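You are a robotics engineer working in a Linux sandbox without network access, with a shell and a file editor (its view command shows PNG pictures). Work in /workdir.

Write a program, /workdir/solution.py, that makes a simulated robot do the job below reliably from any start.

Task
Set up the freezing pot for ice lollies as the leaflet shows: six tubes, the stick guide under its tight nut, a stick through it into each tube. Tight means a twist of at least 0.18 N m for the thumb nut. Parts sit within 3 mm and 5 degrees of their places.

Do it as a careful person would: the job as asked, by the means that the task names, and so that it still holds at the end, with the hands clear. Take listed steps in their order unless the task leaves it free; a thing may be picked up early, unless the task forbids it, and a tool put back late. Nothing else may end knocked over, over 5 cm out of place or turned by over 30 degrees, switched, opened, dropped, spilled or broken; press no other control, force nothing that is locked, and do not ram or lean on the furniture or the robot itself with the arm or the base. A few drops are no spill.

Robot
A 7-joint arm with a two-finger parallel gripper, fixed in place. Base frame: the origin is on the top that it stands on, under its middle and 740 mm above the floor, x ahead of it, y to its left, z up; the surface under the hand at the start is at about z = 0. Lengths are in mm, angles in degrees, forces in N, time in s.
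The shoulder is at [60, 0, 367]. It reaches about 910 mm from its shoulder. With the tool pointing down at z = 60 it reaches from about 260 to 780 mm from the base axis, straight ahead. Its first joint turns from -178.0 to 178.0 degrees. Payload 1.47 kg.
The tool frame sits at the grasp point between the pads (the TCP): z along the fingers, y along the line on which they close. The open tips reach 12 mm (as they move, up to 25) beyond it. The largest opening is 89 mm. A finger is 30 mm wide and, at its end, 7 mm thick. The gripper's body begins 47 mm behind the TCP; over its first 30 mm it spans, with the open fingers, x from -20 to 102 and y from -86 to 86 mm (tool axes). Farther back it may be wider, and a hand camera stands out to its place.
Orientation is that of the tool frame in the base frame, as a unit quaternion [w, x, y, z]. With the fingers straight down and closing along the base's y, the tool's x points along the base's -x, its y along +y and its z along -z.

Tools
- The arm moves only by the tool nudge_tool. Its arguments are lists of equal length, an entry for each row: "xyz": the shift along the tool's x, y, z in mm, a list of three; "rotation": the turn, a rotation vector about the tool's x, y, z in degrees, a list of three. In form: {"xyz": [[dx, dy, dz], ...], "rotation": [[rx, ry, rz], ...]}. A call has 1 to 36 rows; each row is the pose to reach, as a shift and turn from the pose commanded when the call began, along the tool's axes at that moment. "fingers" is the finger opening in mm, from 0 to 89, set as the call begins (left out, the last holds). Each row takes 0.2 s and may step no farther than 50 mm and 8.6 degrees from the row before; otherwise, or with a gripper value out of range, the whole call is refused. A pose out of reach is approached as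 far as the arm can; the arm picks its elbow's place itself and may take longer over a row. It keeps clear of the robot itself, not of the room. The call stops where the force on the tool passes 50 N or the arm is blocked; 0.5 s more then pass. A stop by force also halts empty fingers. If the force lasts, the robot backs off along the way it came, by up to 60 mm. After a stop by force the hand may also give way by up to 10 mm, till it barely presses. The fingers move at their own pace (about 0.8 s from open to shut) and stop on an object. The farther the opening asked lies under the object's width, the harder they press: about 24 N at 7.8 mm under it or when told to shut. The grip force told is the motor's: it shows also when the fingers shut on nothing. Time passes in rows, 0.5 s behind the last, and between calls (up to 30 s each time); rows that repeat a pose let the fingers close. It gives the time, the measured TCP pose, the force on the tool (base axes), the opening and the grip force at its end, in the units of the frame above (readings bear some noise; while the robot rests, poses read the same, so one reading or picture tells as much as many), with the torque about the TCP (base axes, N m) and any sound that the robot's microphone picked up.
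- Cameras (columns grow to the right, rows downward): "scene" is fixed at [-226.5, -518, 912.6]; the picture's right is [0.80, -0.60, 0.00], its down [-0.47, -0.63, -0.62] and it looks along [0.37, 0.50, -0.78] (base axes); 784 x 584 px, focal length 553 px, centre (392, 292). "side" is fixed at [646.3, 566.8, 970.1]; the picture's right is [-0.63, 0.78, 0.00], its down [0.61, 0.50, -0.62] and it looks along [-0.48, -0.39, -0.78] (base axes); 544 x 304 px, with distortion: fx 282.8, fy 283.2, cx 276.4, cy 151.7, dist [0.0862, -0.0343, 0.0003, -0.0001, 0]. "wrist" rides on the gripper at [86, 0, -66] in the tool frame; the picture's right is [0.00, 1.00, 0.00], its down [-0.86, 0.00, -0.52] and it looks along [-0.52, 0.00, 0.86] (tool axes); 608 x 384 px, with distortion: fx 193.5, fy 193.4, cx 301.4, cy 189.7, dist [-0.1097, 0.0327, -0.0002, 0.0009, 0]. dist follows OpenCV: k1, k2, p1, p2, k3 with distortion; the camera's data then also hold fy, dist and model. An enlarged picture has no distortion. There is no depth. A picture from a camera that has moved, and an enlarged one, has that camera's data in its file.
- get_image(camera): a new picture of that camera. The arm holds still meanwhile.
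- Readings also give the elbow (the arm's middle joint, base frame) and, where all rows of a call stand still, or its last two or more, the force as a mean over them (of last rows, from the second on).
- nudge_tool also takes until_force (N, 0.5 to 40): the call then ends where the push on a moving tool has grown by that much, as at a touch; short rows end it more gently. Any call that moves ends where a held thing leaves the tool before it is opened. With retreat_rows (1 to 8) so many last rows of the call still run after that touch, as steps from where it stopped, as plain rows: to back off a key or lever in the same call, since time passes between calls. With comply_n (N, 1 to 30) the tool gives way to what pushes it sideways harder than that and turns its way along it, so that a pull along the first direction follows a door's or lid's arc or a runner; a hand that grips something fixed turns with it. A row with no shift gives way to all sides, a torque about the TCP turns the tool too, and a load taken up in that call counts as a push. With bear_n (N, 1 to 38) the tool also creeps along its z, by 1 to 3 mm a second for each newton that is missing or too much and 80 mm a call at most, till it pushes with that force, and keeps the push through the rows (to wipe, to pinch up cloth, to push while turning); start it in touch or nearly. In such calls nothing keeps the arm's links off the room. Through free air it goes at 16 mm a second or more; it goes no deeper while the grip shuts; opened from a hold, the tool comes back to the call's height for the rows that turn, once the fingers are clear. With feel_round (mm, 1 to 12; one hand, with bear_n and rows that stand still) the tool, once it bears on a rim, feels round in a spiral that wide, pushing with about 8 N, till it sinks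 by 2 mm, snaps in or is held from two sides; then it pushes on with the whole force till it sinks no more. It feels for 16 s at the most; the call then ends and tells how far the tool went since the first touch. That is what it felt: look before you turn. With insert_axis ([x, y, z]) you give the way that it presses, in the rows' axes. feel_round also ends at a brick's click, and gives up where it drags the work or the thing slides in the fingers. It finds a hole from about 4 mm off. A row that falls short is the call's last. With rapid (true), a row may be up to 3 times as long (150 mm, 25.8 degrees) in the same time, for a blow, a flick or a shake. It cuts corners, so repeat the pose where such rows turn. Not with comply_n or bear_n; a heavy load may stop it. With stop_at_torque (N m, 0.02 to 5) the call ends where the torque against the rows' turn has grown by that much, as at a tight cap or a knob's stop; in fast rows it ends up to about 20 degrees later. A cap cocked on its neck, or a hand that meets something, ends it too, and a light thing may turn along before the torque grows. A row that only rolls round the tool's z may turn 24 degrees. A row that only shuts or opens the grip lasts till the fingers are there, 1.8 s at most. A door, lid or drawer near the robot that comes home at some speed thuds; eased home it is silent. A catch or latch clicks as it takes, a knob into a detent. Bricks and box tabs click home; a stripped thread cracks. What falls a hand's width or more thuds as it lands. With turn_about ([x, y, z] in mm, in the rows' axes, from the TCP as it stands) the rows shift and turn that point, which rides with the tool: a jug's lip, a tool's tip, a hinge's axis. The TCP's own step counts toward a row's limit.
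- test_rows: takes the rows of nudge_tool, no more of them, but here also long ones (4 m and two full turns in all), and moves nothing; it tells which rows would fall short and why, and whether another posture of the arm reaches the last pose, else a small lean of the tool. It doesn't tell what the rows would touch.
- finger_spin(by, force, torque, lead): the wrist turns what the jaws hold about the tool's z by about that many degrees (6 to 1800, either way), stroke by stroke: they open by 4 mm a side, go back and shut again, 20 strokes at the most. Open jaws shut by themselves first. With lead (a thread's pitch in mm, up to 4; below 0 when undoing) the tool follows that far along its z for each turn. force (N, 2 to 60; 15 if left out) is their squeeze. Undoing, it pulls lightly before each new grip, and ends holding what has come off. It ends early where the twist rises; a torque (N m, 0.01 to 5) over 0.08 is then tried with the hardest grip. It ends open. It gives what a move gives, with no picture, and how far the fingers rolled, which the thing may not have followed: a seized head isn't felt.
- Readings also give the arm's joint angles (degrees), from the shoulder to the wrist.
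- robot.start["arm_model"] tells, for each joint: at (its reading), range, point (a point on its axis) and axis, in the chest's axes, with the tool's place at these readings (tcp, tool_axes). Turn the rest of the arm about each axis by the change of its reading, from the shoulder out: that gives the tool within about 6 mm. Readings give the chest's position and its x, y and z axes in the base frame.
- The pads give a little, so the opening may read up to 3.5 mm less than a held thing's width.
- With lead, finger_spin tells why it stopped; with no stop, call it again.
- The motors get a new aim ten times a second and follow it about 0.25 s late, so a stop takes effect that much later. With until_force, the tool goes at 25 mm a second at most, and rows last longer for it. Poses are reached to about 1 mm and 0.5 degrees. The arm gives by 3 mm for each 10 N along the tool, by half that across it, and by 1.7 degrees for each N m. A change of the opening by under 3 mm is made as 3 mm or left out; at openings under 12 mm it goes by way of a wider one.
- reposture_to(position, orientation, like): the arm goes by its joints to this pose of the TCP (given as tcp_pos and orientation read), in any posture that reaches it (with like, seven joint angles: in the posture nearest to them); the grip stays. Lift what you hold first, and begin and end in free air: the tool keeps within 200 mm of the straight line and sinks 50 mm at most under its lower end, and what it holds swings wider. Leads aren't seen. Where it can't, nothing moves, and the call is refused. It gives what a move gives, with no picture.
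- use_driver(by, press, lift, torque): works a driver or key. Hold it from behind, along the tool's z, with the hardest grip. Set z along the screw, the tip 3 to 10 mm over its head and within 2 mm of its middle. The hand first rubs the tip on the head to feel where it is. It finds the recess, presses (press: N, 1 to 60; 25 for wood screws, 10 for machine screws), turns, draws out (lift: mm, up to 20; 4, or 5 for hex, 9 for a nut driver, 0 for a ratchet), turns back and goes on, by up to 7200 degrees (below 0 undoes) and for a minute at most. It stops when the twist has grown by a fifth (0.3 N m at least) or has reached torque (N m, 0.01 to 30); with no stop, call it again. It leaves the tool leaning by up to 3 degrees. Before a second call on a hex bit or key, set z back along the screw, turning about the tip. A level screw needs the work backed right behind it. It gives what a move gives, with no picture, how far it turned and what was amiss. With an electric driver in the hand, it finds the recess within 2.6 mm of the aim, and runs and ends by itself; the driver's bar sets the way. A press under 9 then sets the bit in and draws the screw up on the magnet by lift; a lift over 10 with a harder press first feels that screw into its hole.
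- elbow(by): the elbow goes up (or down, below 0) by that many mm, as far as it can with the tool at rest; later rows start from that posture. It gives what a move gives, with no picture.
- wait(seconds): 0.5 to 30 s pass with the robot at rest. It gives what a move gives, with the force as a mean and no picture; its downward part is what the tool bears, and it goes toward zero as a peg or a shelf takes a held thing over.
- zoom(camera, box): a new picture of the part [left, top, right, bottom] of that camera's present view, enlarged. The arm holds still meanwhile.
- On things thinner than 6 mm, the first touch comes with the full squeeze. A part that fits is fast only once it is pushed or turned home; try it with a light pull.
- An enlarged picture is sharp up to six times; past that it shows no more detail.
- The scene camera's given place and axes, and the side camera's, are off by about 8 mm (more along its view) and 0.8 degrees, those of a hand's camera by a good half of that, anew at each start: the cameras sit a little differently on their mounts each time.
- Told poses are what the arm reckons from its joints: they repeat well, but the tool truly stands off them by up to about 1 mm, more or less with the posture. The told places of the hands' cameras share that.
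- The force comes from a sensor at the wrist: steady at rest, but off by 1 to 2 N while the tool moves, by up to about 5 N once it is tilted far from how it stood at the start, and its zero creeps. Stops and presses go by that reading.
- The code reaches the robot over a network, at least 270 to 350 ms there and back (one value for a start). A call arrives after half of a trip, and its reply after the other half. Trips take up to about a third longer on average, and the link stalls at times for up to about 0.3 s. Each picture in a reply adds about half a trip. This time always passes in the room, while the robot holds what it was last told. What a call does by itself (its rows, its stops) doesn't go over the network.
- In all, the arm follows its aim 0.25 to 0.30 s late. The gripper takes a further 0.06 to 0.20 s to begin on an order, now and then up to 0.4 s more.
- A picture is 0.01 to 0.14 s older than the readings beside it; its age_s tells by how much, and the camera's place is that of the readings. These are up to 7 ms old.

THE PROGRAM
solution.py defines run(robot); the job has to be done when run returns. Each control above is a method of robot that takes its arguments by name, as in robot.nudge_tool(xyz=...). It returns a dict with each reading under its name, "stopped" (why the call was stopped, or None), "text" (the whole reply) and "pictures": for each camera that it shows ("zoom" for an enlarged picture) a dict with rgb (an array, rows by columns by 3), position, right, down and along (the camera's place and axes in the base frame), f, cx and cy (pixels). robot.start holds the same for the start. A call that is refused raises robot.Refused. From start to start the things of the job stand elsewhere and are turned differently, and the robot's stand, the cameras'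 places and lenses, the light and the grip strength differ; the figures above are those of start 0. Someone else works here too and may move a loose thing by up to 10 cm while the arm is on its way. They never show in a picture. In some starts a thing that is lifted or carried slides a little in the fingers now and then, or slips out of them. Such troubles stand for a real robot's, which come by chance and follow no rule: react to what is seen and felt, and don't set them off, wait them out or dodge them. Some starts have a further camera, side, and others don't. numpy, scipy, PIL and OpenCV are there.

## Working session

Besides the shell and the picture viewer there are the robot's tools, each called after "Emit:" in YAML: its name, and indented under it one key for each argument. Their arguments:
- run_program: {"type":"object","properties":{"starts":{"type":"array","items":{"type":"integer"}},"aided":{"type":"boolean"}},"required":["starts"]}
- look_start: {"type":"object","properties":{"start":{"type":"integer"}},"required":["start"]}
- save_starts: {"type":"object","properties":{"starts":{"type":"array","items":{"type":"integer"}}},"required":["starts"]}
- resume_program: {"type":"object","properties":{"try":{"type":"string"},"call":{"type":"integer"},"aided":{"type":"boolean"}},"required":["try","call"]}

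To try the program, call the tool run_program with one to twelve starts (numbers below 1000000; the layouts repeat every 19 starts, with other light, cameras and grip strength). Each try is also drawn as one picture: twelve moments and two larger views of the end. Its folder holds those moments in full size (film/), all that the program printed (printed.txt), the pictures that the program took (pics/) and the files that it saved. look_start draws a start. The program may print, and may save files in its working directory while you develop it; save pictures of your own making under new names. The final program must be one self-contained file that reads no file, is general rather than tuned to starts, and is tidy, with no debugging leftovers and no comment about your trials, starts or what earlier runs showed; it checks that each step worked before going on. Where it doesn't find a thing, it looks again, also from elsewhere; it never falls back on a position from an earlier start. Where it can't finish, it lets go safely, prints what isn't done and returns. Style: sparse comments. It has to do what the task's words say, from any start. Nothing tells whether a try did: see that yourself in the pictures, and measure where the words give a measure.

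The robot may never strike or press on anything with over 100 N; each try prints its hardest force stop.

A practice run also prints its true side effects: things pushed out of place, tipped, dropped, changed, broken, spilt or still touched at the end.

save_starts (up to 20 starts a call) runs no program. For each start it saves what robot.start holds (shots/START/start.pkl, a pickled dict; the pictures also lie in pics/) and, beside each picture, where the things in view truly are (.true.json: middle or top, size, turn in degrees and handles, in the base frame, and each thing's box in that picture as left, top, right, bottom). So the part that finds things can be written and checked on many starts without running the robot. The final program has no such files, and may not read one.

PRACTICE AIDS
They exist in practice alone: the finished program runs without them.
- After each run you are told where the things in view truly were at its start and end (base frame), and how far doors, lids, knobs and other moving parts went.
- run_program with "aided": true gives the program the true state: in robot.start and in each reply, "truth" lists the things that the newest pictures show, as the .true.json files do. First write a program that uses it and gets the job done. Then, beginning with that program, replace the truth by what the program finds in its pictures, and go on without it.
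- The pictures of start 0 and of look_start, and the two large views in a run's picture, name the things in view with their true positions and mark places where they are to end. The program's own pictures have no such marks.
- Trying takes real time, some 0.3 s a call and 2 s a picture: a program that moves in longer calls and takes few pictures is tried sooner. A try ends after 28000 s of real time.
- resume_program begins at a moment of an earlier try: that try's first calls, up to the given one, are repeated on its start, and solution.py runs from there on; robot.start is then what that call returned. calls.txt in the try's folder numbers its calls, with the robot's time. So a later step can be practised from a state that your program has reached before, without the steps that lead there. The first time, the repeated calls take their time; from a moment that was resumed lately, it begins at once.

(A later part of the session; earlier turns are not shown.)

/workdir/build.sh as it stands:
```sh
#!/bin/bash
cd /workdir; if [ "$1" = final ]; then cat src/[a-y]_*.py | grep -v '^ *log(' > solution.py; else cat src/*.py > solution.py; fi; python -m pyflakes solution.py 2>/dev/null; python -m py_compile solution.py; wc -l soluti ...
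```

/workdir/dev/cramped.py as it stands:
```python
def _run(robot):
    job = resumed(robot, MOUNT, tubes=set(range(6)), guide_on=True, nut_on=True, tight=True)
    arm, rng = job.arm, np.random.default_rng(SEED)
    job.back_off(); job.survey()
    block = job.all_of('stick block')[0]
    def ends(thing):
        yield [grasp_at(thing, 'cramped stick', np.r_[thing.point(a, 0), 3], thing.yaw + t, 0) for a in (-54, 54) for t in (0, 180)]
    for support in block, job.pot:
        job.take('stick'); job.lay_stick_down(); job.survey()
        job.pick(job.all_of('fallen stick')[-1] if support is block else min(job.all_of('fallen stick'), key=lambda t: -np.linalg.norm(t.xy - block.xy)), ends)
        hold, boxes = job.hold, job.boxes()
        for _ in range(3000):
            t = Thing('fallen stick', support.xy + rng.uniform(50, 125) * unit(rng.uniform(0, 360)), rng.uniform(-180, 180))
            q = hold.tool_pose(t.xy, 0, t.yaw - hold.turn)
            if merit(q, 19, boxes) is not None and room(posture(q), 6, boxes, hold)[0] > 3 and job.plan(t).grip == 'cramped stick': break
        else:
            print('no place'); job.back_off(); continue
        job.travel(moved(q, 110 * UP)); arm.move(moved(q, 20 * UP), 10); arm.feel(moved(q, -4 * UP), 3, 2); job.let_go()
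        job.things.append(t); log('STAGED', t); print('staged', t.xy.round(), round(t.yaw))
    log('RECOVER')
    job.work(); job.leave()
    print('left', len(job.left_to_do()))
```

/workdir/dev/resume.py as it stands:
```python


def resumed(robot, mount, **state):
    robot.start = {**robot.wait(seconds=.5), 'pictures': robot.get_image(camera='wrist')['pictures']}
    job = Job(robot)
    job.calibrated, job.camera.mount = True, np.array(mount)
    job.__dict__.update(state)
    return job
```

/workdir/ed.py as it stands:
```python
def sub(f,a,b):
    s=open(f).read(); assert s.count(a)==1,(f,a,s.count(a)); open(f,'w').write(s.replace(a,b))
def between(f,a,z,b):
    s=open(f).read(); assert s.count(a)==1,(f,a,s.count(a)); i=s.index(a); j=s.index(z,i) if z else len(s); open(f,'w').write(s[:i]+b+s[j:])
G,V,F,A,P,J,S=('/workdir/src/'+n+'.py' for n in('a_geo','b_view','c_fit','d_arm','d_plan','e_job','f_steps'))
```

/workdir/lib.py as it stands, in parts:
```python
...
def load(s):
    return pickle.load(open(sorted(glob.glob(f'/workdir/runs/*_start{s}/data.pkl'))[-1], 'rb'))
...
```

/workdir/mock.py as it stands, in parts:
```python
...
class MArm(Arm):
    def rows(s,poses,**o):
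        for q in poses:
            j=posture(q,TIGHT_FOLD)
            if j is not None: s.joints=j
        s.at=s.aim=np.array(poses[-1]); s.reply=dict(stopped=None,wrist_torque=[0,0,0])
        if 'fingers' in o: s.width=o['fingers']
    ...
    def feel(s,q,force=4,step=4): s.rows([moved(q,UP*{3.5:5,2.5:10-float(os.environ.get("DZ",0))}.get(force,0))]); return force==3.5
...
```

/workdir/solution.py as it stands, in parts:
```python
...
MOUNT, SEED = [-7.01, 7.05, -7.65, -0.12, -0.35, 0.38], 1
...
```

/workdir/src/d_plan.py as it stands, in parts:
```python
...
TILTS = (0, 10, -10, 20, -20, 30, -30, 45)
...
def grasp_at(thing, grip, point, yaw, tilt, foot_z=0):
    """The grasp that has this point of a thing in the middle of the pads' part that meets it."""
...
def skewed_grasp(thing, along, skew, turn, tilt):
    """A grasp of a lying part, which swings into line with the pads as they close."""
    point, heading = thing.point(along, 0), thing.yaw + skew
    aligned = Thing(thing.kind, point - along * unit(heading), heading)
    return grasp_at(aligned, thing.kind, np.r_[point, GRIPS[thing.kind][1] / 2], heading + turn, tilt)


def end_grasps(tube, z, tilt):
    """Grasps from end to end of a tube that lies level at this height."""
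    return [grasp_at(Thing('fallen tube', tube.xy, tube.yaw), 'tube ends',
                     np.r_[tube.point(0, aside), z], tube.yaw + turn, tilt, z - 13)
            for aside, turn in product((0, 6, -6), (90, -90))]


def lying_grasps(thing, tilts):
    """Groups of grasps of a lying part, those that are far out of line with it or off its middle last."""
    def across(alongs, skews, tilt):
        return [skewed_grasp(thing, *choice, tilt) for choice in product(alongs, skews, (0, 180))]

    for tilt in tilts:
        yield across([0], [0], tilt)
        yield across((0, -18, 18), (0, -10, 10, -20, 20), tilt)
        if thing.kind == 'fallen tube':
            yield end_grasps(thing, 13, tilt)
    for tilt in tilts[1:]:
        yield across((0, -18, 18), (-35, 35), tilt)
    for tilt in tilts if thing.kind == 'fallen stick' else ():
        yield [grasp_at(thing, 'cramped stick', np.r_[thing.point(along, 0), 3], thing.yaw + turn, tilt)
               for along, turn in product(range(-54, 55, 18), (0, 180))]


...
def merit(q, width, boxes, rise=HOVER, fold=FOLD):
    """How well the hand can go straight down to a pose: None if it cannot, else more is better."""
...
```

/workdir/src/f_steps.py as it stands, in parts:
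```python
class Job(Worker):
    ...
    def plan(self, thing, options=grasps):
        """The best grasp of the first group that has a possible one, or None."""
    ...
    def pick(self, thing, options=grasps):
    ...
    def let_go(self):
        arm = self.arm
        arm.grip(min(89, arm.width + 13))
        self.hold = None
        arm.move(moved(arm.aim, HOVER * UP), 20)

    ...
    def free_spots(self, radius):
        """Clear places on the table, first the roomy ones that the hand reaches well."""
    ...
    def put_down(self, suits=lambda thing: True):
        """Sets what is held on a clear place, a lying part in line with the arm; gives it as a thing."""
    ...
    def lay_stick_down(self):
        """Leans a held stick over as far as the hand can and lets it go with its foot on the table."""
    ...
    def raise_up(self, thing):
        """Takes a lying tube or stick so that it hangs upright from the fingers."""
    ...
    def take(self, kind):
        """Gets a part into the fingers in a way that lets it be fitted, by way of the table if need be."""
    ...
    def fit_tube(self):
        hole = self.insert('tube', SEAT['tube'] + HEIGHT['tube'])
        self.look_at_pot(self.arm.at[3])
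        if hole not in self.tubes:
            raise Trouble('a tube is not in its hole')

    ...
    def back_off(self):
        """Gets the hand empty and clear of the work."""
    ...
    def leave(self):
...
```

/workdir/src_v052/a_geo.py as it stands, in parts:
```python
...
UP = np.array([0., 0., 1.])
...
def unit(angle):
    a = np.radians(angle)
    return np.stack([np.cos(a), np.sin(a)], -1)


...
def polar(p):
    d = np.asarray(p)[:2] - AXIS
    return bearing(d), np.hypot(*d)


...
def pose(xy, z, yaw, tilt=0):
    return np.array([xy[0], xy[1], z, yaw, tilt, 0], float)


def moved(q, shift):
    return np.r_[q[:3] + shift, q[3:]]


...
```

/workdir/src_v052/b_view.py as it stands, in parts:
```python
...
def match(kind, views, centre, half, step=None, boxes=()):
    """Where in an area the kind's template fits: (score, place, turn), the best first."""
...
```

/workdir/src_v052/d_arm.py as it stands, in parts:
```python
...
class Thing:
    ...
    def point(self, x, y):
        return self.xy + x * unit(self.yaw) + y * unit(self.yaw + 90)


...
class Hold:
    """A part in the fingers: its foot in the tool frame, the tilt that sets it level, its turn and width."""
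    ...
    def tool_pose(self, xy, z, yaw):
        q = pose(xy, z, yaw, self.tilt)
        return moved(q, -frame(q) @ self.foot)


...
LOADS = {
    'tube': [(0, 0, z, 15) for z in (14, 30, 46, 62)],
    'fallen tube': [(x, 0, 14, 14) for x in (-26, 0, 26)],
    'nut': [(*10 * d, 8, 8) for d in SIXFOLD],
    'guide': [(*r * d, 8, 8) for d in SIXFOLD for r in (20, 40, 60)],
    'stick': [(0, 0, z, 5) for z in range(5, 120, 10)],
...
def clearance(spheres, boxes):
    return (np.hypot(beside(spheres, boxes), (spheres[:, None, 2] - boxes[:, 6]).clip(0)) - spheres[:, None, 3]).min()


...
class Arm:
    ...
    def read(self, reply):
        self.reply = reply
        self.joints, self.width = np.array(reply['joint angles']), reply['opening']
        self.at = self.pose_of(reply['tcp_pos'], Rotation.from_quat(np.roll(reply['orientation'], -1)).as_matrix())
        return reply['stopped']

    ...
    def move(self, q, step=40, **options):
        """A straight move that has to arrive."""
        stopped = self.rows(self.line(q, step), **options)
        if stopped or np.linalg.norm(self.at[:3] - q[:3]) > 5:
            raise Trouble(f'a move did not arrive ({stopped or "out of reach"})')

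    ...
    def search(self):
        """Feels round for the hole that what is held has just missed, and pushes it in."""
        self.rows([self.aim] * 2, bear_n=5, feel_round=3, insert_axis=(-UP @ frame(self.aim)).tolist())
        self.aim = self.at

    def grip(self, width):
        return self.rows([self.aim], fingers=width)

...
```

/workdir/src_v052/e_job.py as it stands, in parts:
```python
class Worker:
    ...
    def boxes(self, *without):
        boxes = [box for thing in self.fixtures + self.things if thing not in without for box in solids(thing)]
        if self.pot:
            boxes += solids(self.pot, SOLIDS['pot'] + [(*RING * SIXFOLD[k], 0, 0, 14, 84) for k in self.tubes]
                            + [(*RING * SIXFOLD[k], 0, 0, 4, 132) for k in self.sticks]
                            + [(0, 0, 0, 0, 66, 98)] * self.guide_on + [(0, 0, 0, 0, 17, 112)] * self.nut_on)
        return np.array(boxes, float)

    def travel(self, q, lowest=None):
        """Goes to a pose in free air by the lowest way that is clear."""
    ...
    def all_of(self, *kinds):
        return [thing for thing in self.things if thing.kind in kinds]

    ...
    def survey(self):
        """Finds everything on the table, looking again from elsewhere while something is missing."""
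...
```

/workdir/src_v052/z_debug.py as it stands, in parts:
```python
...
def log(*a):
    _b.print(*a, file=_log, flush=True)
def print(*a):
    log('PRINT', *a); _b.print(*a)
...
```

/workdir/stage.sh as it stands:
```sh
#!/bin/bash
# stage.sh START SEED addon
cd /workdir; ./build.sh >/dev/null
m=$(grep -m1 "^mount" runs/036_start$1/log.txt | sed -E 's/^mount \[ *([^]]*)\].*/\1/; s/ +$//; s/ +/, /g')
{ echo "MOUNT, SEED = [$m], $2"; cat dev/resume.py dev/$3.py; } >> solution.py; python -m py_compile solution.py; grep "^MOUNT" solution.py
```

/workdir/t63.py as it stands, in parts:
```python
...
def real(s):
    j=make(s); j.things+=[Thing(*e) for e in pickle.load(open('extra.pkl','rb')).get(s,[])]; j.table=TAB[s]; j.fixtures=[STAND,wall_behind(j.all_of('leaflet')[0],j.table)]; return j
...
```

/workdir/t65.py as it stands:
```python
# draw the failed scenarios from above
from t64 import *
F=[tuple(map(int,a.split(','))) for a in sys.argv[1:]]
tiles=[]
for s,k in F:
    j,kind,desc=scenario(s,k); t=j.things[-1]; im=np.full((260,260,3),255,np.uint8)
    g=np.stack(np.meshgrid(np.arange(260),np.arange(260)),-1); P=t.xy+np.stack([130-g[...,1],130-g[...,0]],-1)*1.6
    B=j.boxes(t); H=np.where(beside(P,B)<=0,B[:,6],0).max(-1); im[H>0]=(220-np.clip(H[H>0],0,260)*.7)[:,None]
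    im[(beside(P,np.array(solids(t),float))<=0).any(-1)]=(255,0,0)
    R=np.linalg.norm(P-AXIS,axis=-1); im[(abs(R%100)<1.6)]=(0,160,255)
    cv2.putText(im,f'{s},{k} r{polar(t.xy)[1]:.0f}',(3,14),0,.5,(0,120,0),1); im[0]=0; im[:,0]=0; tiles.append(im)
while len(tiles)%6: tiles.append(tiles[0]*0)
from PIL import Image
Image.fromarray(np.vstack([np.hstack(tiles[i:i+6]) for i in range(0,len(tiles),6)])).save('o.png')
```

Emit:
resume_program:
  try: "036_start172"
  call: 267

```text
start 172: the program ran to its end; ended at 688 s after 82 calls; force stops 0; side effects: none; picture: runs/054_start172/film.png
truly, at the start (base frame, mm): freezing pot middle [569.0, -61.0, 56.0], turned 34.0 degrees; lolly tube middle [462.0, -281.0, 38.0], turned -55.0 degrees; lolly tube middle [588.0, -251.0, 38.0], turned 42.0 degrees; lolly tube middle [670.0, -355.0, 38.0], turned 167.0 degrees; lolly tube middle [777.0, -46.0, 38.0], turned 4.0 degrees; lolly tube middle [527.0, -228.0, 38.0], turned 85.0 degrees; lolly tube middle [681.0, -162.0, 38.0], turned 156.0 degrees; stick guide middle [388.0, 27.0, 6.0], turned 130.0 degrees; bamboo stick middle [345.0, 321.0, 68.0], turned 166.0 degrees; bamboo stick middle [303.0, 332.0, 68.0], turned 166.0 degrees; bamboo stick middle [335.0, 277.0, 68.0], turned 166.0 degrees; bamboo stick middle [292.0, 288.0, 68.0], turned 166.0 degrees; bamboo stick middle [324.0, 234.0, 68.0], turned 166.0 degrees; bamboo stick middle [281.0, 244.0, 68.0], turned 166.0 degrees; thumb nut middle [451.0, -156.0, 7.0], turned -172.0 degrees; leaflet middle [245.0, -328.0, 133.0], turned 141.0 degrees
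truly, at the end (base frame, mm): freezing pot middle [569.0, -62.0, 56.0], turned 34.0 degrees; lolly tube middle [616.0, -31.0, 46.0], turned -32.0 degrees; lolly tube middle [565.0, -6.0, 46.0], turned 14.0 degrees; lolly tube middle [620.0, -86.0, 46.0], turned -170.0 degrees; lolly tube middle [573.0, -118.0, 46.0], turned 48.0 degrees; lolly tube middle [523.0, -93.0, 46.0], turned 98.0 degrees; lolly tube middle [519.0, -38.0, 46.0], turned 159.0 degrees; stick guide middle [569.0, -62.0, 91.0], turned 94.0 degrees; bamboo stick middle [345.0, 321.0, 68.0], turned 166.0 degrees; bamboo stick middle [303.0, 332.0, 68.0], turned 166.0 degrees; bamboo stick middle [335.0, 278.0, 68.0], turned 166.0 degrees; bamboo stick middle [292.0, 288.0, 68.0], turned 166.0 degrees; bamboo stick middle [554.0, 274.0, 3.0], turned -66.0 degrees; bamboo stick middle [281.0, 244.0, 68.0], turned 166.0 degrees; thumb nut middle [569.0, -62.0, 104.0], turned -74.0 degrees; stick block middle [313.0, 283.0, 19.0], turned 166.0 degrees
CRASH ^^^^^^^^^^^^^^^^^^^^^^^^^^^^^^^^^^^^^^^^^^^^
  File "solution.py", line 1359, in pick
    raise Trouble(f'the fingers missed the {thing.kind}')
<run_path>.Trouble: the fingers missed the fallen stick
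```

```bash
cd /workdir && tail -16 runs/054_start172/log.txt | cut -c1-210; ls runs/054_start172/pics | tail -4; grep -n "def fit_lying" -A28 src/c_fit.py
```

```text
Traceback (most recent call last):
  File "solution.py", line 1744, in run
    _run(spy)
    ~~~~^^^^^
  File "solution.py", line 1769, in _run
    job.pick(job.all_of('fallen stick')[-1] if support is block else min(job.all_of('fallen stick'), key=lambda t: -np.linalg.norm(t.xy - block.xy)), ends)
    ~~~~~~~~^^^^^^^^^^^^^^^^^^^^^^^^^^^^^^^^^^^^^^^^^^^^^^^^^^^^^^^^^^^^^^^^^^^^^^^^^^^^^^^^^^^^^^^^^^^^^^^^^^^^^^^^^^^^^^^^^^^^^^^^^^^^^^^^^^^^^^^^^^^^^^^
  File "solution.py", line 1359, in pick
    raise Trouble(f'the fingers missed the {thing.kind}')
<run_path>.Trouble: the fingers missed the fallen stick

PRINT CRASH ^^^^^^^^^^^^^^^^^^^^^^^^^^^^^^^^^^^^^^^^^^^^
  File "solution.py", line 1359, in pick
    raise Trouble(f'the fingers missed the {thing.kind}')
<run_path>.Trouble: the fingers missed the fallen stick

389_zoom.json
389_zoom.png
393_zoom.json
393_zoom.png
129:def fit_lying(view, kind, xy, yaw):
130-    """Measures a lying part by the strip of its own colour; also gives the share of its length seen."""
131-    name, z, length = ('grey', 24, 72) if kind == 'fallen tube' else ('bamboo', 4, 118)
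132-    cells = grid(xy, length, .8)
133-    coloured = cells[overhead([view], name, cells, z)[0] > .5]
134-    for _ in range(3):
135-        along, across = local(coloured, xy, yaw)
136-        strip = (abs(along) < length / 2 + 14) & (abs(across) < z / 3 + 5)
137-        if strip.sum() < 100:
138-            return xy, yaw, 0
139-        slope, aside = np.polyfit(along[strip], across[strip], 1)
140-        ends = np.percentile(along[strip], [1, 99])
141-        xy = xy + ends.mean() * unit(yaw) + (aside + slope * ends.mean()) * unit(yaw + 90)
142-        yaw += np.degrees(np.arctan(slope))
143-    return xy, yaw, 1 - abs(np.ptp(ends) / length - 1)
144-
145-
146-def rising(heading, slope):
147-    return at_height(unit(heading) * np.cos(np.radians(slope))[..., None], np.sin(np.radians(slope)))
148-
149-
150-def outline_score(views, tubes):
151-    """How well the outlines of tubes, given as rows of x, y, z, heading and slope, follow edges in the views."""
152-    along = np.r_[[38] * 5, 23, 8, -8, -23]
153-    along, around = np.r_[along, -along], unit(np.r_[0:181:45, [180] * 4, 180:361:45, [0] * 4])
154-    middles, axes = tubes[:, None, :3], rising(tubes[:, None, 3], tubes[:, None, 4])
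155-    marks = []
156-    for view in views:
157-        sight = middles - view.place()[0]
```

```bash
cd /workdir && grep -n "" runs/054_start172/log.txt | grep -B14 "Traceback" | cut -c1-210; python - <<'E'
from PIL import Image
a=[Image.open(f'/workdir/runs/054_start172/pics/{n}_zoom.png').convert('RGB') for n in (389,393)]
a=[i.resize((i.width*420//i.height,420)) for i in a]
o=Image.new('RGB',(sum(i.width for i in a),420)); o.paste(a[0],(0,0)); o.paste(a[1],(a[0].width,0)); o.save('/workdir/o.png')
E
```

```text
75:#71 659s swing<travel<look_at_pot<survey [479.6,156.7,280.8,68.3,2.8,-2.8] F[-0.1,-0.3,0.3] T0.0 w88.8 [21,-4,-1,130,0,50,-48]  
76:#72 661s swing<travel<look_at_pot<survey [536.9,-107.7,220.3,59.3,-0.1,0.1] F[0.4,-0.1,0.2] T0.01 w88.8 [-13,11,0,122,0,47,-72]  
77:#73 pic19 zoom<zoom_on<look_at_pot<survey []
78:covered Thing(kind='pot', xy=array([568.42, -62.68]), yaw=np.float64(-26.339413671924856), z=0.0, slope=0.0, doubtful=False) 0.8 1.0 0.0 [ 0.  0.  0.  0.  0. -0.]
79:#74 670s grip<hover<pick [538.0,-107.8,220.3,59.3,-0.3,0.0] F[0.1,0.0,0.4] T0.0 w17.9 [-13,12,0,121,0,47,-72]  
80:#75 673s swing<travel<hover<pick [583.5,229.3,174.8,22.8,-0.1,-0.1] F[0.2,0.0,0.2] T0.0 w17.9 [23,30,1,102,-1,48,2]  
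81:#76 674s swing<travel<hover<pick [584.4,229.0,126.8,22.8,-0.2,0.0] F[-0.3,0.3,0.1] T0.01 w17.9 [22,35,1,103,-1,42,2]  
82:#77 pic20 zoom<zoom_on<look_at<hover<pick []
83:close Thing(kind='fallen stick', xy=array([534., 208.]), yaw=np.float64(22.97872340425532), z=0.0, slope=0.0, doubtful=False) -> [532.01 210.2 ] 23.5 0.98 1.0
84:#78 677s move<pick [581.2,231.6,126.0,23.3,-0.2,0.0] F[0.1,0.1,0.0] T-0.01 w17.9 [23,35,1,104,-1,42,2]  
85:#79 680s move<pick [581.8,231.6,50.7,23.3,-0.2,0.0] F[0.4,-0.1,0.0] T0.0 w17.9 [23,44,1,102,-2,34,2]  
86:#80 684s feel<pick [581.9,232.0,25.4,23.3,-0.2,0.0] F[0.0,0.0,0.5] T0.0 w17.9 [23,48,1,101,-2,31,2] stopped in row 19: the force on the tool changed by as much  
87:#81 686s grip<pick [581.9,232.1,25.3,23.8,-0.1,0.0] F[0.4,-0.2,0.1] T0.0 w0.0 [23,48,1,101,-2,31,1]  
88:#82 688s grip<pick [581.0,232.2,25.3,23.8,0.3,-0.3] F[0.6,0.1,0.4] T0.0 w17.9 [23,48,1,102,-2,30,2]  
89:Traceback (most recent call last):
```

View /workdir/o.png

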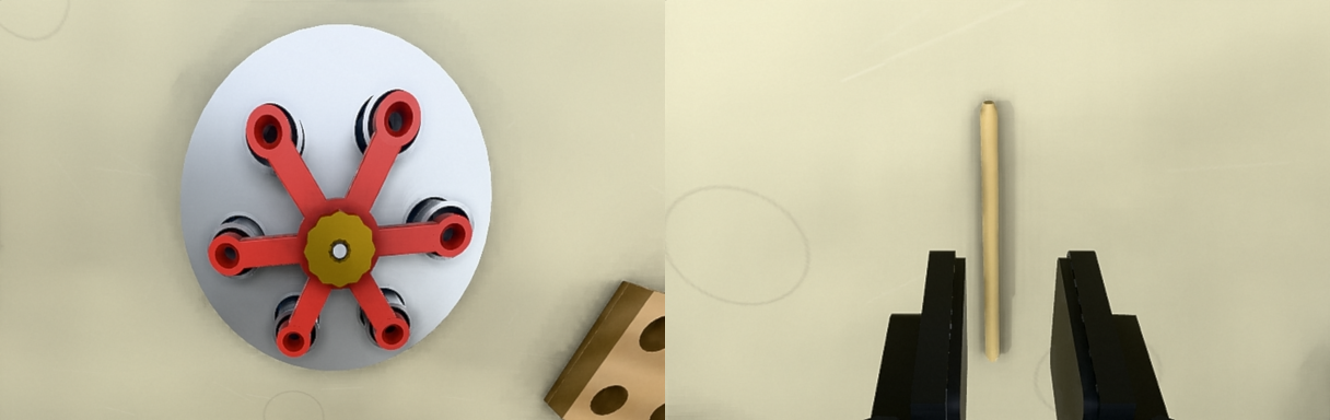

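```bash
cd /workdir && grep -h "PRINT" runs/036_start172/log.txt; python - <<'E'
s=open('/workdir/dev/cramped.py').read()
a=s.index("        job.take('stick'); job.lay"); b=s.index("        hold, boxes")
s=s[:a]+"""        job.take('stick'); job.lay_stick_down()
        for _ in range(3):
            try:
                job.back_off(); job.survey()
                job.pick(max(job.all_of('fallen stick'), key=lambda t: np.linalg.norm(t.xy - block.xy)), ends); break
            except Trouble as e:
                print('staging:', e)
"""+s[b:]
open('/workdir/dev/cramped.py','w').write(s)
E
./stage.sh 172 1 cramped
```

```text
PRINT Done.
MOUNT, SEED = [-7.01, 7.05, -7.65, -0.12, -0.35, 0.38], 1
```

Emit:
resume_program:
  try: "036_start172"
  call: 267

```text
start 172: the program ran to its end; ended at 1270 s after 367 calls; force stops 0; side effects: none; picture: runs/055_start172/film.png
truly, at the start (base frame, mm): freezing pot middle [569.0, -61.0, 56.0], turned 34.0 degrees; lolly tube middle [462.0, -281.0, 38.0], turned -55.0 degrees; lolly tube middle [588.0, -251.0, 38.0], turned 42.0 degrees; lolly tube middle [670.0, -355.0, 38.0], turned 167.0 degrees; lolly tube middle [777.0, -46.0, 38.0], turned 4.0 degrees; lolly tube middle [527.0, -228.0, 38.0], turned 85.0 degrees; lolly tube middle [681.0, -162.0, 38.0], turned 156.0 degrees; stick guide middle [388.0, 27.0, 6.0], turned 130.0 degrees; bamboo stick middle [345.0, 321.0, 68.0], turned 166.0 degrees; bamboo stick middle [303.0, 332.0, 68.0], turned 166.0 degrees; bamboo stick middle [335.0, 277.0, 68.0], turned 166.0 degrees; bamboo stick middle [292.0, 288.0, 68.0], turned 166.0 degrees; bamboo stick middle [324.0, 234.0, 68.0], turned 166.0 degrees; bamboo stick middle [281.0,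 244.0, 68.0], turned 166.0 degrees; thumb nut middle [451.0, -156.0, 7.0], turned -172.0 degrees; leaflet middle [245.0, -328.0, 133.0], turned 141.0 degrees
truly, at the end (base frame, mm): freezing pot middle [569.0, -62.0, 56.0], turned 34.0 degrees; lolly tube middle [616.0, -31.0, 46.0], turned -32.0 degrees; lolly tube middle [565.0, -6.0, 46.0], turned 14.0 degrees; lolly tube middle [620.0, -86.0, 46.0], turned -170.0 degrees; lolly tube middle [573.0, -118.0, 46.0], turned 48.0 degrees; lolly tube middle [523.0, -93.0, 46.0], turned 98.0 degrees; lolly tube middle [519.0, -38.0, 46.0], turned 159.0 degrees; stick guide middle [569.0, -62.0, 91.0], turned 94.0 degrees; bamboo stick middle [573.0, -118.0, 72.0], turned 124.0 degrees; bamboo stick middle [619.0, -86.0, 72.0], turned 103.0 degrees; bamboo stick middle [519.0, -37.0, 72.0], turned 122.0 degrees; bamboo stick middle [615.0, -31.0, 72.0], turned 107.0 degrees; bamboo stick middle [522.0, -93.0, 72.0], turned 8.0 degrees; bamboo stick middle [566.0, -6.0, 72.0], turned 120.0 degrees; thumb nut middle [569.0, -62.0, 104.0], turned -74.0 degrees; leaflet middle [245.0, -328.0, 133.0], turned 141.0 degrees
staging: the fingers missed the fallen stick
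staged [288. 364.] 29
staged [675. -55.] -106
left 0
```

```bash
cd /workdir && grep -A400 "^RECOVER" runs/055_start172/log.txt | grep "grip<pick\|^close.*fallen\|PRINT\|^propped" | cut -c1-190 | head -14
```

```text
close Thing(kind='fallen stick', xy=array([674., -48.]), yaw=np.float64(68.93617021276596), z=0.0, slope=0.0, doubtful=False) -> [674.58 -57.1 ] 73.4 1.0 1.0
#234 1003s grip<pick<raise_up<take [690.7,-5.4,25.2,73.5,0.2,0.0] F[-0.5,-0.1,2.2] T-0.01 w5.6 [-2,57,2,83,-2,40,-73]  
close Thing(kind='fallen stick', xy=array([525.91, 207.44]), yaw=np.float64(24.000000000000004), z=0.0, slope=0.0, doubtful=False) -> [525.53 208.58] 23.9 1.0 0.99
#249 1036s grip<pick<raise_up<take [477.7,187.5,27.3,24.1,50.1,-0.3] F[0.8,-1.5,1.4] T0.17 w5.6 [24,59,1,143,1,-72,-1]  
#271 1080s grip<pick<take<insert [334.1,276.1,128.3,39.9,-0.2,0.2] F[0.1,-0.2,0.2] T-0.01 w6.0 [45,8,0,146,0,26,5]  
#291 1119s grip<pick<take<insert [280.9,243.3,127.6,40.2,0.0,0.1] F[0.6,-0.2,0.5] T-0.01 w6.0 [45,-1,2,158,0,23,7]  
#311 1156s grip<pick<take<insert [344.8,319.6,128.6,40.0,-0.2,0.3] F[0.4,-0.3,0.2] T-0.01 w6.0 [26,15,22,137,-10,29,16]  
#332 1199s grip<pick<take<insert [291.6,286.8,127.5,50.1,-0.0,0.0] F[0.2,-0.5,0.4] T-0.01 w6.0 [50,5,1,150,0,24,1]  
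#352 1240s grip<pick<take<insert [302.4,329.3,127.5,50.3,0.4,0.2] F[0.2,-0.1,0.1] T-0.01 w6.0 [53,11,0,142,0,27,3]  
PRINT left 0
```

View /workdir/runs/055_start172/film.png

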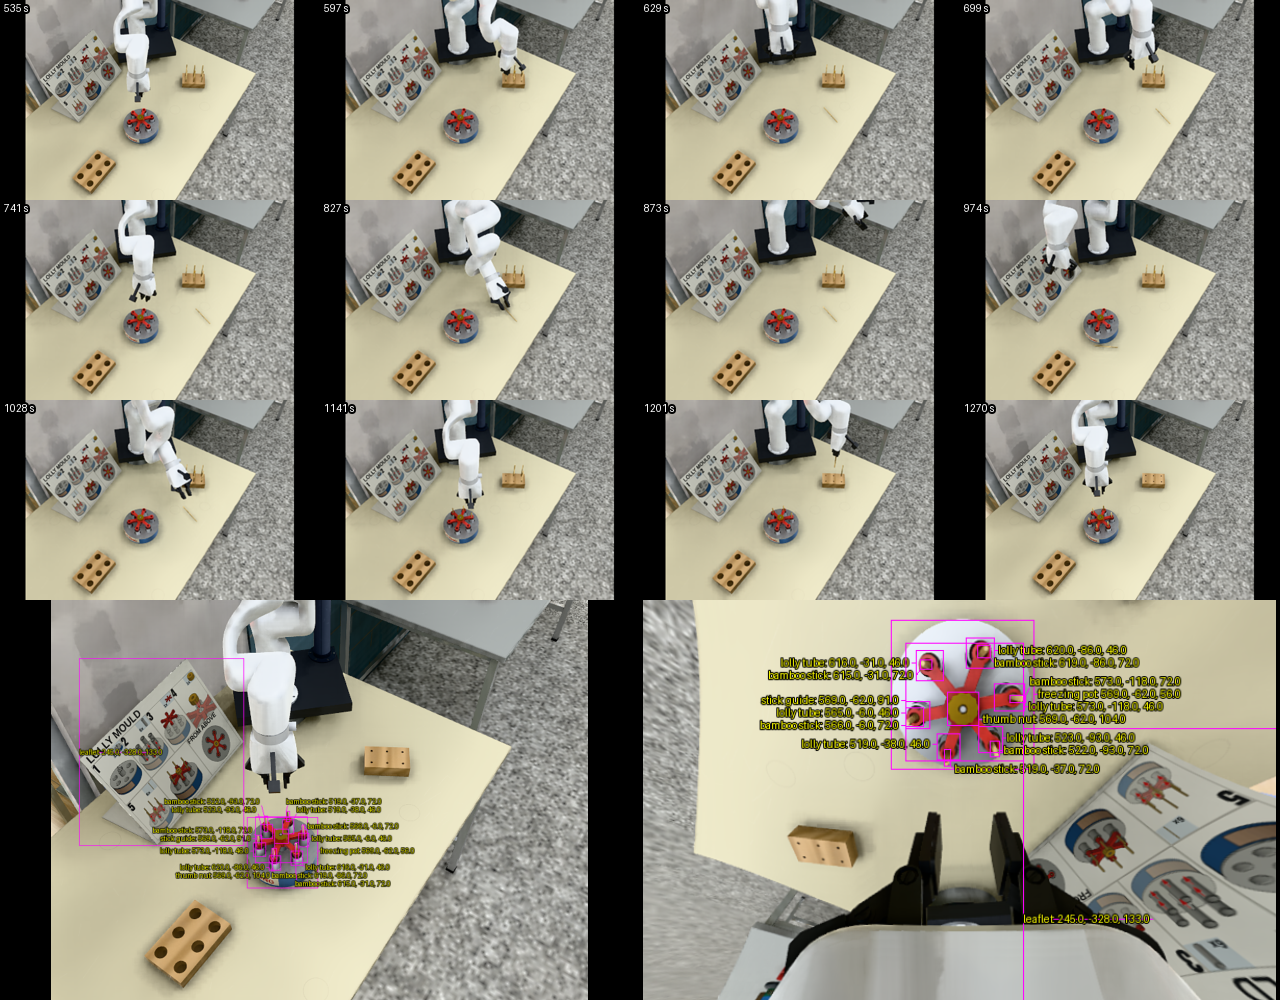

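```bash
cd /workdir && python - <<'E'
import glob,re,numpy as np
seen=set()
for f in sorted(glob.glob('runs/*/log.txt')):
    L=open(f).read().split('\n')
    if any('STAGED' in l or l.startswith('RECOVER') for l in L): continue
    at=None
    for l in L:
        if l.startswith('#') and 'left the tool' in l: at=np.array([float(v) for v in re.search(r'\[(.*?)\]',l).group(1).split(',')[:3]])
        m=re.match(r"close Thing\(kind='(fallen \w+)', xy=array\(\[(.*?)\]",l)
        if m and at is not None:
            xy=np.array(m.group(2).split(','),float); key=(f.split('start')[1],tuple(at.round(-1)))
            if key not in seen: print(f.split('/')[1],m.group(1),at.round(),xy.round(),round(np.linalg.norm(xy-at[:2])))
            seen.add(key); at=None
E
cat > t68.py <<'E'
# tubes that roll until they meet something
from t63 import *
def scenario(s,seed):
    rng=np.random.default_rng([s,seed,7]); j=real(s); n=rng.integers(6); order=sorted(range(6),key=j.distance_of); j.tubes=set(order[:n])
    src=sorted(j.all_of('tube','fallen tube'),key=lambda t:np.linalg.norm(t.xy-j.pot.xy))[:n+1]
    for t in src: j.things.remove(t)
    B=j.boxes(); L=np.array(LOADS['fallen tube'],float)
    gap=lambda t: clearance(np.array([[*t.point(x,y),z,r] for x,y,z,r in L]),B)
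    while True:
        f=rng.choice([0,0,rng.random()]); t=Thing('fallen tube',src[-1].xy*(1-f)+f*j.pot.xy+rng.normal(0,35,2),rng.uniform(-180,180))
        if gap(t)>0: break
    for _ in range(int(rng.exponential(60)/2)):
        if gap(t)<1: break
        t.xy=t.point(0,2)
    j.things=[u for u in j.things if u.kind not in('tube','fallen tube')]+[t]
    return j,'tube',f'{s},{seed} at {t.xy.round()} r{polar(t.xy)[1]:.0f} gap {gap(t):.0f}'
def two(a):
    j,k,d=scenario(*a); return None if j.plan(j.things[-1]) else d
if __name__=='__main__':
    jobs=[(s,k) for k in range(40) for s in range(19)]
    with Pool(2) as p: R=[r for r in p.imap(two,jobs) if r]
    print('\n'.join(R),len(R),'of',len(jobs))
E
OMP_NUM_THREADS=1 timeout 500 python t68.py
```

```text
021_start100 fallen tube [357.  84. 182.] [304. 100.] 56
021_start100 fallen stick [ 329. -473.  187.] [ 298. -492.] 36
021_start79 fallen tube [538. 348. 273.] [612.  52.] 305
021_start79 fallen tube [447. -53. 131.] [400. -36.] 50
021_start79 fallen tube [398. -37. 105.] [408. -92.] 56
022_start119 fallen tube [514. 275. 170.] [424. -56.] 343
022_start119 fallen tube [433. -46.  31.] [ 315. -442.] 412
025_start101 fallen tube [ 471. -628.  157.] [ 444. -572.] 62
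025_start101 fallen tube [451. -30. 108.] [456.  -4.] 26
025_start128 fallen stick [399.  51. 271.] [376.  42.] 25
025_start128 fallen stick [360. 384. 116.] [394. 428.] 55
025_start97 fallen tube [544. 136. 142.] [172.  52.] 382
025_start97 fallen tube [424. 305.  53.] [396. 288.] 33
025_start97 fallen tube [439. 275. 164.] [360. 212.] 101
036_start175 fallen tube [315. 252. 257.] [192. 264.] 124
036_start175 fallen tube [254. 368. 178.] [236. 352.] 24
036_start175 fallen stick [301. 135. 271.] [458.  32.] 188
036_start178 fallen tube [282. 387. 181.] [328. 428.] 61
10,1 at [667. 254.] r658 gap 1
14,2 at [487. 146.] r452 gap 0
10,4 at [642. 278.] r645 gap -0
7,5 at [208. 145.] r207 gap 35
7,6 at [452. 804.] r894 gap 164
7,7 at [211. 561.] r581 gap 1
6,12 at [ 421. -826.] r901 gap 147
7,12 at [414. 775.] r852 gap 112
16,12 at [ 734. -107.] r682 gap 1
1,14 at [ 758. -203.] r727 gap 1
9,14 at [548. 231.] r539 gap -1
7,15 at [383. 882.] r940 gap 210
17,16 at [255. 354.] r404 gap 1
11,19 at [568. 146.] r529 gap 1
2,20 at [228.  59.] r178 gap 1
0,22 at [162. 148.] r180 gap -0
8,23 at [387. 776.] r841 gap 209
6,27 at [ 267. -717.] r746 gap 1
12,30 at [157. 122.] r156 gap -0
0,34 at [159. 158.] r186 gap 1
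5,34 at [507. 222.] r499 gap -1
6,34 at [ 449. -745.] r840 gap 92
11,35 at [602. 316.] r627 gap 1
3,36 at [898.   7.] r838 gap 60
11,36 at [ 692. -157.] r651 gap 0
11,38 at [ 618. -120.] r571 gap -1 26 of 760
```

```bash
cd /workdir && sed 's/from t64 import/from t68 import/' t65.py > t69.py && python t69.py 10,1 14,2 10,4 7,5 7,7 16,12 1,14 9,14 17,16 11,19 2,20 0,22 6,27 12,30 5,34 11,35 11,36 11,38
```

```text
(no output)
```

View /workdir/o.png

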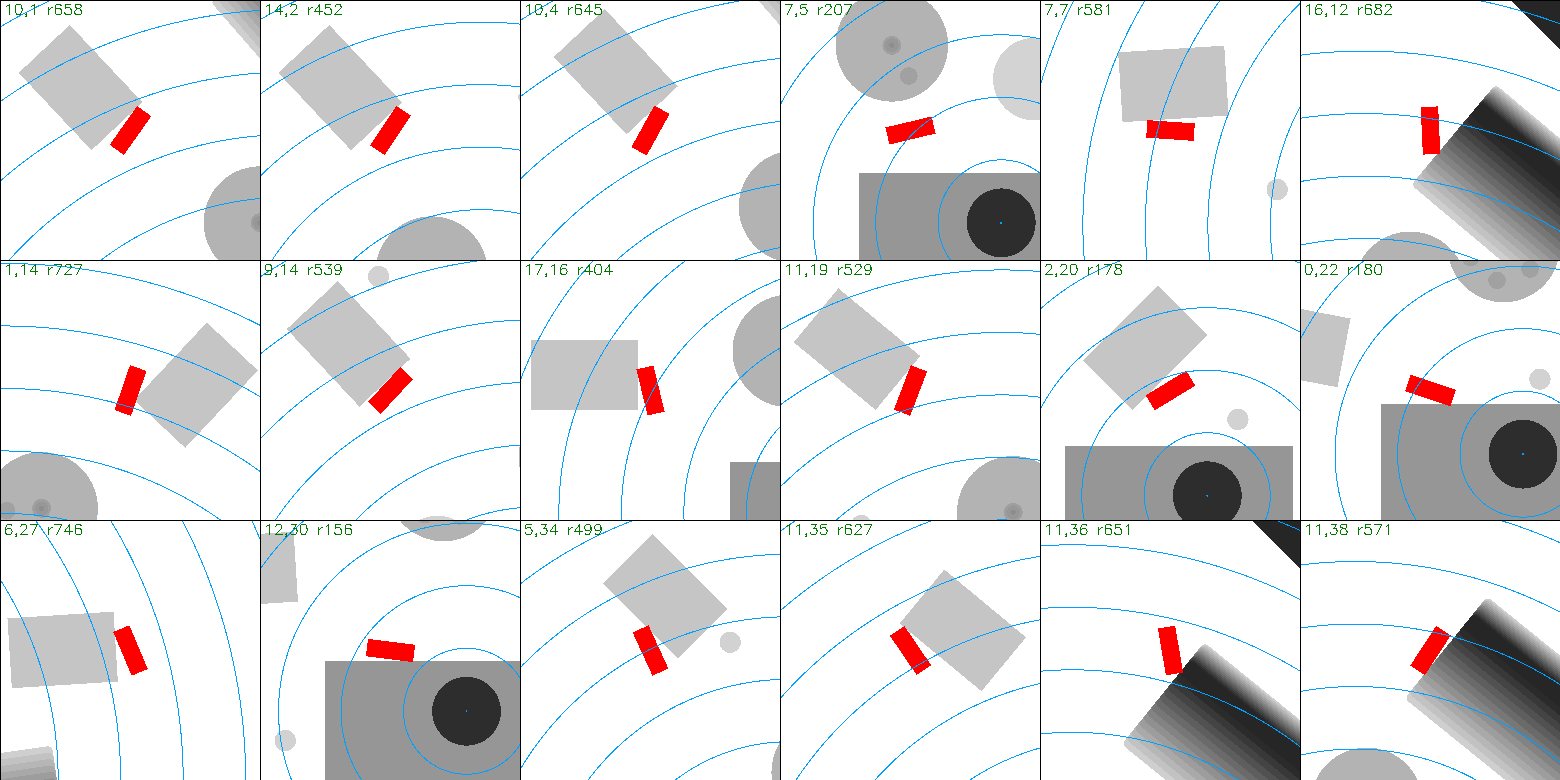

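```bash
cd /workdir && cat > t70.py <<'E'
from t68 import *
import t64
C=[(scenario,tuple(map(int,a.split(',')))) for a in '10,1 14,2 10,4 7,5 7,7 16,12 1,14 9,14 17,16 11,19 2,20 0,22 6,27 12,30 5,34 11,35 11,36 11,38 0,34'.split()]
C+=[(t64.scenario,a) for a,k,d in pickle.load(open('hard.pkl','rb')) if k=='tube']
T=list(TILTS)+[60]
def ok(j,t,G,w):
    B=j.boxes(t); return any(merit(g.pose,w,B) is not None for g in G)
def one(c):
    j,kind,desc=c[0](*c[1]); t=j.things[-1]; j.things=[u for u in j.things if u is t or u.kind not in(kind,)]
    across=lambda A,Sk=(0,): (skewed_grasp(t,a,sk,turn,tilt) for tilt,a,sk,turn in product(T,A,Sk,(0,180)))
    ends=lambda A,skews=(0,): (grasp_at(t,'tube ends',np.r_[t.point(0,a),13],t.yaw+turn+sk,tilt) for tilt,a,turn,sk in product(T,A,(90,-90),skews))
    res=[ok(j,t,across((34,-34)),48),ok(j,t,across((0,18,-18,34,-34)),36),ok(j,t,across((34,-34),(10,-10,20,-20)),48),ok(j,t,ends((10,-10)),89),ok(j,t,ends((12,-12)),89),ok(j,t,ends((10,-10),(10,-10)),89)]
    return ''.join('Y' if x else '.' for x in res),desc
with Pool(2) as p:
    for o in p.map(one,C): print(*o)
E
OMP_NUM_THREADS=1 python t70.py
```

```text
...YYY 10,1 at [667. 254.] r658 gap 1
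...YYY 14,2 at [487. 146.] r452 gap 0
.YY.YY 10,4 at [642. 278.] r645 gap -0
...... 7,5 at [208. 145.] r207 gap 35
...YYY 7,7 at [211. 561.] r581 gap 1
...... 16,12 at [ 734. -107.] r682 gap 1
..Y... 1,14 at [ 758. -203.] r727 gap 1
...YYY 9,14 at [548. 231.] r539 gap -1
..YYYY 17,16 at [255. 354.] r404 gap 1
....YY 11,19 at [568. 146.] r529 gap 1
.....Y 2,20 at [228.  59.] r178 gap 1
....YY 0,22 at [162. 148.] r180 gap -0
.....Y 6,27 at [ 267. -717.] r746 gap 1
...YYY 12,30 at [157. 122.] r156 gap -0
.Y...Y 5,34 at [507. 222.] r499 gap -1
...YYY 11,35 at [602. 316.] r627 gap 1
...... 11,36 at [ 692. -157.] r651 gap 0
...YYY 11,38 at [ 618. -120.] r571 gap -1
...YYY 0,34 at [159. 158.] r186 gap 1
...... 5 2 tube3 at [192. -17.] yaw 146 r133 gap 1
.....Y 7 2 tube1 at [225. 125.] yaw 100 r207 gap 22
...... 2 7 tube0 at [ 629. -340.] yaw -116 r663 gap 8
...... 5 7 tube5 at [183. -58.] yaw -138 r136 gap 8
...... 4 10 tube5 at [376. 790.] yaw 33 r851 gap 118
...... 5 10 tube5 at [876. -14.] yaw 110 r816 gap 70
...... 12 12 tube1 at [543.  23.] yaw 102 r483 gap 0
.....Y 2 13 tube2 at [ 638. -292.] yaw 66 r647 gap 5
...... 7 18 tube2 at [423.  99.] yaw -151 r376 gap 2
...... 12 20 tube2 at [528.  74.] yaw -73 r474 gap 8
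...... 5 31 tube2 at [182. -86.] yaw 166 r149 gap 2
...... 4 33 tube5 at [507. 772.] yaw -141 r892 gap 173
...... 16 40 tube3 at [882. -85.] yaw -64 r827 gap 115
...... 12 43 tube5 at [542. -31.] yaw -101 r483 gap 1
...YYY 8 51 tube3 at [201. 419.] yaw 108 r442 gap 1
...... 13 55 tube4 at [436. 194.] yaw -85 r423 gap 13
...... 13 65 tube4 at [193. 161.] yaw -87 r209 gap 21
```

```bash
cd /workdir && python - <<'E'
from ed import *
sub(P,"def end_grasps(tube, z, tilt):","def end_grasps(tube, z, tilt, asides=(0, 6, -6)):")
sub(P,"for aside, turn in product((0, 6, -6), (90, -90))]\n","""for aside, turn in product(asides, (90, -90))]


def cramped_grasps(thing, tilt):
    \"\"\"Grasps well off the middle of a part that lies close by something.\"\"\"
    if thing.kind == 'fallen tube':
        return end_grasps(thing, 13, tilt, (12, -12))
    return [grasp_at(thing, 'cramped stick', np.r_[thing.point(along, 0), 3], thing.yaw + turn, tilt)
            for along, turn in product(range(-54, 55, 18), (0, 180))]
""")
sub(P,"""    for tilt in tilts if thing.kind == 'fallen stick' else ():
        yield [grasp_at(thing, 'cramped stick', np.r_[thing.point(along, 0), 3], thing.yaw + turn, tilt)
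               for along, turn in product(range(-54, 55, 18), (0, 180))]
""","""    for tilt in tilts:
        yield cramped_grasps(thing, tilt)
""")
E
OMP_NUM_THREADS=1 timeout 500 python t68.py | tail -1; cat dev/fardrop.py; grep -n "grip<pick" runs/036_start181/log.txt | head -3 | cut -c1-120;  grep -n "grip<hover" runs/036_start181/log.txt | head -1 | cut -c1-120
```

```text
11,36 at [ 692. -157.] r651 gap 0 14 of 760


def _run(robot):
    job = Job(robot); arm, rng = job.arm, np.random.default_rng(int(robot.start['tcp_pos'][0] * 10))
    job.back_off(); job.survey()
    placed = []
    for n, (r, turn) in enumerate([(760, 55), (790, -45), (775, 0), (820, 25)]):
        try:
            thing = min((t for t in job.all_of('tube') if job.plan(t)), key=lambda t: abs(polar(t.xy)[1] - 450))
            job.pick(thing)
            lean = Hold('tube', job.hold.foot, 45)
            for _ in range(300):
                az = rng.uniform(-90, 90); xy = AXIS + r * unit(az)
                q = lean.tool_pose(xy, 30, az + turn * rng.uniform(.5, 1))
                if job.inside_table(xy) > 110 and clearance(np.array([[*xy, 0, 0]]), job.boxes()) > 70 and all(np.linalg.norm(xy - p) > 150 for p in placed) and merit(q, 40, job.boxes()) is not None: break
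            else:
                job.put_down(); continue
            placed.append(xy)
            job.travel(moved(q, 100 * UP)); arm.move(q, 10); arm.grip(45); job.hold = None
            arm.rows([arm.aim] * 6); arm.move(moved(arm.aim, 100 * UP)); log('STAGED', xy)
        except Trouble as e:
            print(e); job.back_off()
    log('RECOVER')
    job.left_to_do = lambda: [(job.fit_tube, 'tube')] * (6 - len(job.tubes))
    job.work(); job.leave(); print('left', len(job.left_to_do()))
49:#45 76s grip<pick<take<insert [623.6,230.4,81.0,20.0,-0.1,0.0] F[-0.2,0.1,0.0] T0.0 w25.9 [22,46,1,92,-1,42,3]  
72:#63 111s grip<pick<take<insert [703.5,158.3,81.8,10.0,0.1,-0.1] F[-0.1,-0.2,0.2] T0.0 w25.6 [13,56,1,73,-1,50,4]  
96:#82 147s grip<pick<take<insert [767.6,121.0,83.8,10.0,9.9,-0.1] F[-0.3,0.1,-0.1] T0.0 w25.6 [9,61,1,66,-1,42,0]  
42:#39 65s grip<hover<pick<take [465.2,42.9,220.3,5.8,-0.1,0.0] F[-0.2,-0.1,-0.1] T0.0 w44.0 [4,-2,2,139,0,44,0]  
```

```bash
cd /workdir && cat > dev/cramptube.py <<'E'


def _run(robot):
    job = resumed(robot, MOUNT)
    arm, rng = job.arm, np.random.default_rng(SEED)
    job.back_off(); job.survey()
    def ends(thing):
        yield cramped_grasps(thing, 0)
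    for n in range(3):
        try:
            job.pick(min((t for t in job.all_of('tube') if job.plan(t)), key=lambda t: abs(polar(t.xy)[1] - 450)))
            lean = Hold('tube', job.hold.foot, 45)
            for xy in job.free_spots(90):
                q = lean.tool_pose(xy, 16, polar(xy)[0])
                if merit(q, 45, job.boxes()) is not None: break
            job.travel(moved(q, 100 * UP)); arm.move(q, 10); arm.grip(45); job.hold = None
            arm.rows([arm.aim] * 6); arm.move(moved(arm.aim, 100 * UP))
            job.back_off(); job.survey()
            block = job.all_of('tube block')[0]
            job.pick(job.all_of('fallen tube')[0], ends)
            hold, boxes = job.hold, job.boxes()
            print('held off the middle', hold.foot.round(), round(arm.width, 1))
            for _ in range(40000):
                t = Thing('fallen tube', block.xy + rng.uniform(65, 115) * unit(rng.uniform(0, 360)), rng.uniform(-180, 180))
                if not -1 < clearance(np.array([[*t.point(x, y), z, r] for x, y, z, r in LOADS['fallen tube']]), boxes) < 2: continue
                q = hold.tool_pose(t.xy, 0, t.yaw - hold.turn)
                if merit(q, 89, boxes) is not None and (g := job.plan(t)) and g.grip == 'tube ends' and abs(g.hold.foot[0]) > 10: break
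            else:
                print('no place'); job.back_off(); continue
            job.travel(moved(q, 110 * UP)); arm.move(moved(q, 20 * UP), 10); arm.feel(moved(q, -4 * UP), 3, 2); job.let_go()
            log('STAGED', t); print('staged', t.xy.round(), round(t.yaw))
            job.back_off(); job.survey(); log('RECOVER', job.all_of('fallen tube', 'propped tube'))
            thing = job.all_of('fallen tube', 'propped tube')[0]
            g = job.plan(thing); print('plan', thing.kind, g and (g.grip, g.hold.foot.round(), g.pose[4]))
            job.raise_up(thing); job.put_down(); job.fit_tube(); print('fitted', job.tubes)
        except (Trouble, IndexError) as e:
            print('staging:', repr(e)); job.back_off(); job.survey()
    job.leave()
E
./stage.sh 181 1 cramptube; sed -n 36,39p runs/036_start181/calls.txt
```

```text
MOUNT, SEED = [1.71, -1.1, 0.97, 0.41, -0.29, -0.15], 1
36 52.6 s zoom
37 59.3 s reposture_to
38 59.6 s zoom
39 65.0 s nudge_tool
```

Emit:
resume_program:
  try: "036_start181"
  call: 37

```text
start 181: the program ran to its end; ended at 1069 s after 506 calls; force stops 0; side effects: none; picture: runs/056_start181/film.png
truly, at the start (base frame, mm): freezing pot middle [520.0, 47.0, 56.0], turned 31.0 degrees; lolly tube middle [625.0, 230.0, 38.0], turned 24.0 degrees; lolly tube middle [593.0, 326.0, 38.0], turned 152.0 degrees; lolly tube middle [704.0, 158.0, 38.0], turned 62.0 degrees; lolly tube middle [660.0, 436.0, 38.0], turned -55.0 degrees; lolly tube middle [373.0, 283.0, 38.0], turned 42.0 degrees; lolly tube middle [769.0, 121.0, 38.0], turned -72.0 degrees; stick guide middle [265.0, -9.0, 6.0], turned -148.0 degrees; bamboo stick middle [258.0, -212.0, 68.0], turned -109.0 degrees; bamboo stick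 middle [244.0, -254.0, 68.0], turned -109.0 degrees; bamboo stick middle [301.0, -227.0, 68.0], turned -109.0 degrees; bamboo stick middle [286.0, -268.0, 68.0], turned -109.0 degrees; bamboo stick middle [343.0, -242.0, 68.0], turned -109.0 degrees; bamboo stick middle [329.0, -283.0, 68.0], turned -109.0 degrees; thumb nut middle [394.0, 155.0, 7.0], turned 39.0 degrees; stick block middle [293.0, -248.0, 19.0], turned -109.0 degrees
truly, at the end (base frame, mm): freezing pot middle [520.0, 47.0, 56.0], turned 31.0 degrees; lolly tube middle [732.0, 231.0, 13.0], turned 99.0 degrees; lolly tube middle [593.0, 326.0, 38.0], turned 152.0 degrees; lolly tube middle [473.0, 18.0, 46.0], turned 48.0 degrees; lolly tube middle [660.0, 436.0, 38.0], turned -55.0 degrees; lolly tube middle [662.0, 263.0, 13.0], turned 59.0 degrees; lolly tube middle [769.0, 121.0, 38.0], turned -72.0 degrees; stick guide middle [265.0, -9.0, 6.0], turned -148.0 degrees; bamboo stick middle [258.0, -212.0, 68.0], turned -109.0 degrees; bamboo stick middle [244.0, -254.0, 68.0], turned -109.0 degrees; bamboo stick middle [301.0, -227.0, 68.0], turned -109.0 degrees; bamboo stick middle [286.0, -268.0, 68.0], turned -109.0 degrees; bamboo stick middle [343.0, -242.0, 68.0], turned -109.0 degrees; bamboo stick middle [329.0, -283.0, 68.0], turned -109.0 degrees; thumb nut middle [394.0, 155.0, 7.0], turned 39.0 degrees; tube block middle [735.0, 341.0, 16.0], turned -135.0 degrees
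staging: Trouble('the fingers missed the fallen tube')
held off the middle [-12.  -0.  21.] 76.0
staged [661. 260.] -32
plan fallen tube ('fallen tube', array([ 0.,  0., 28.]), np.float64(0.0))
fitted {4}
held off the middle [12. -0. 21.] 76.0
staged [732. 233.] 9
plan propped tube None
staging: NoGrasp('the hand cannot get at the propped tube')
```

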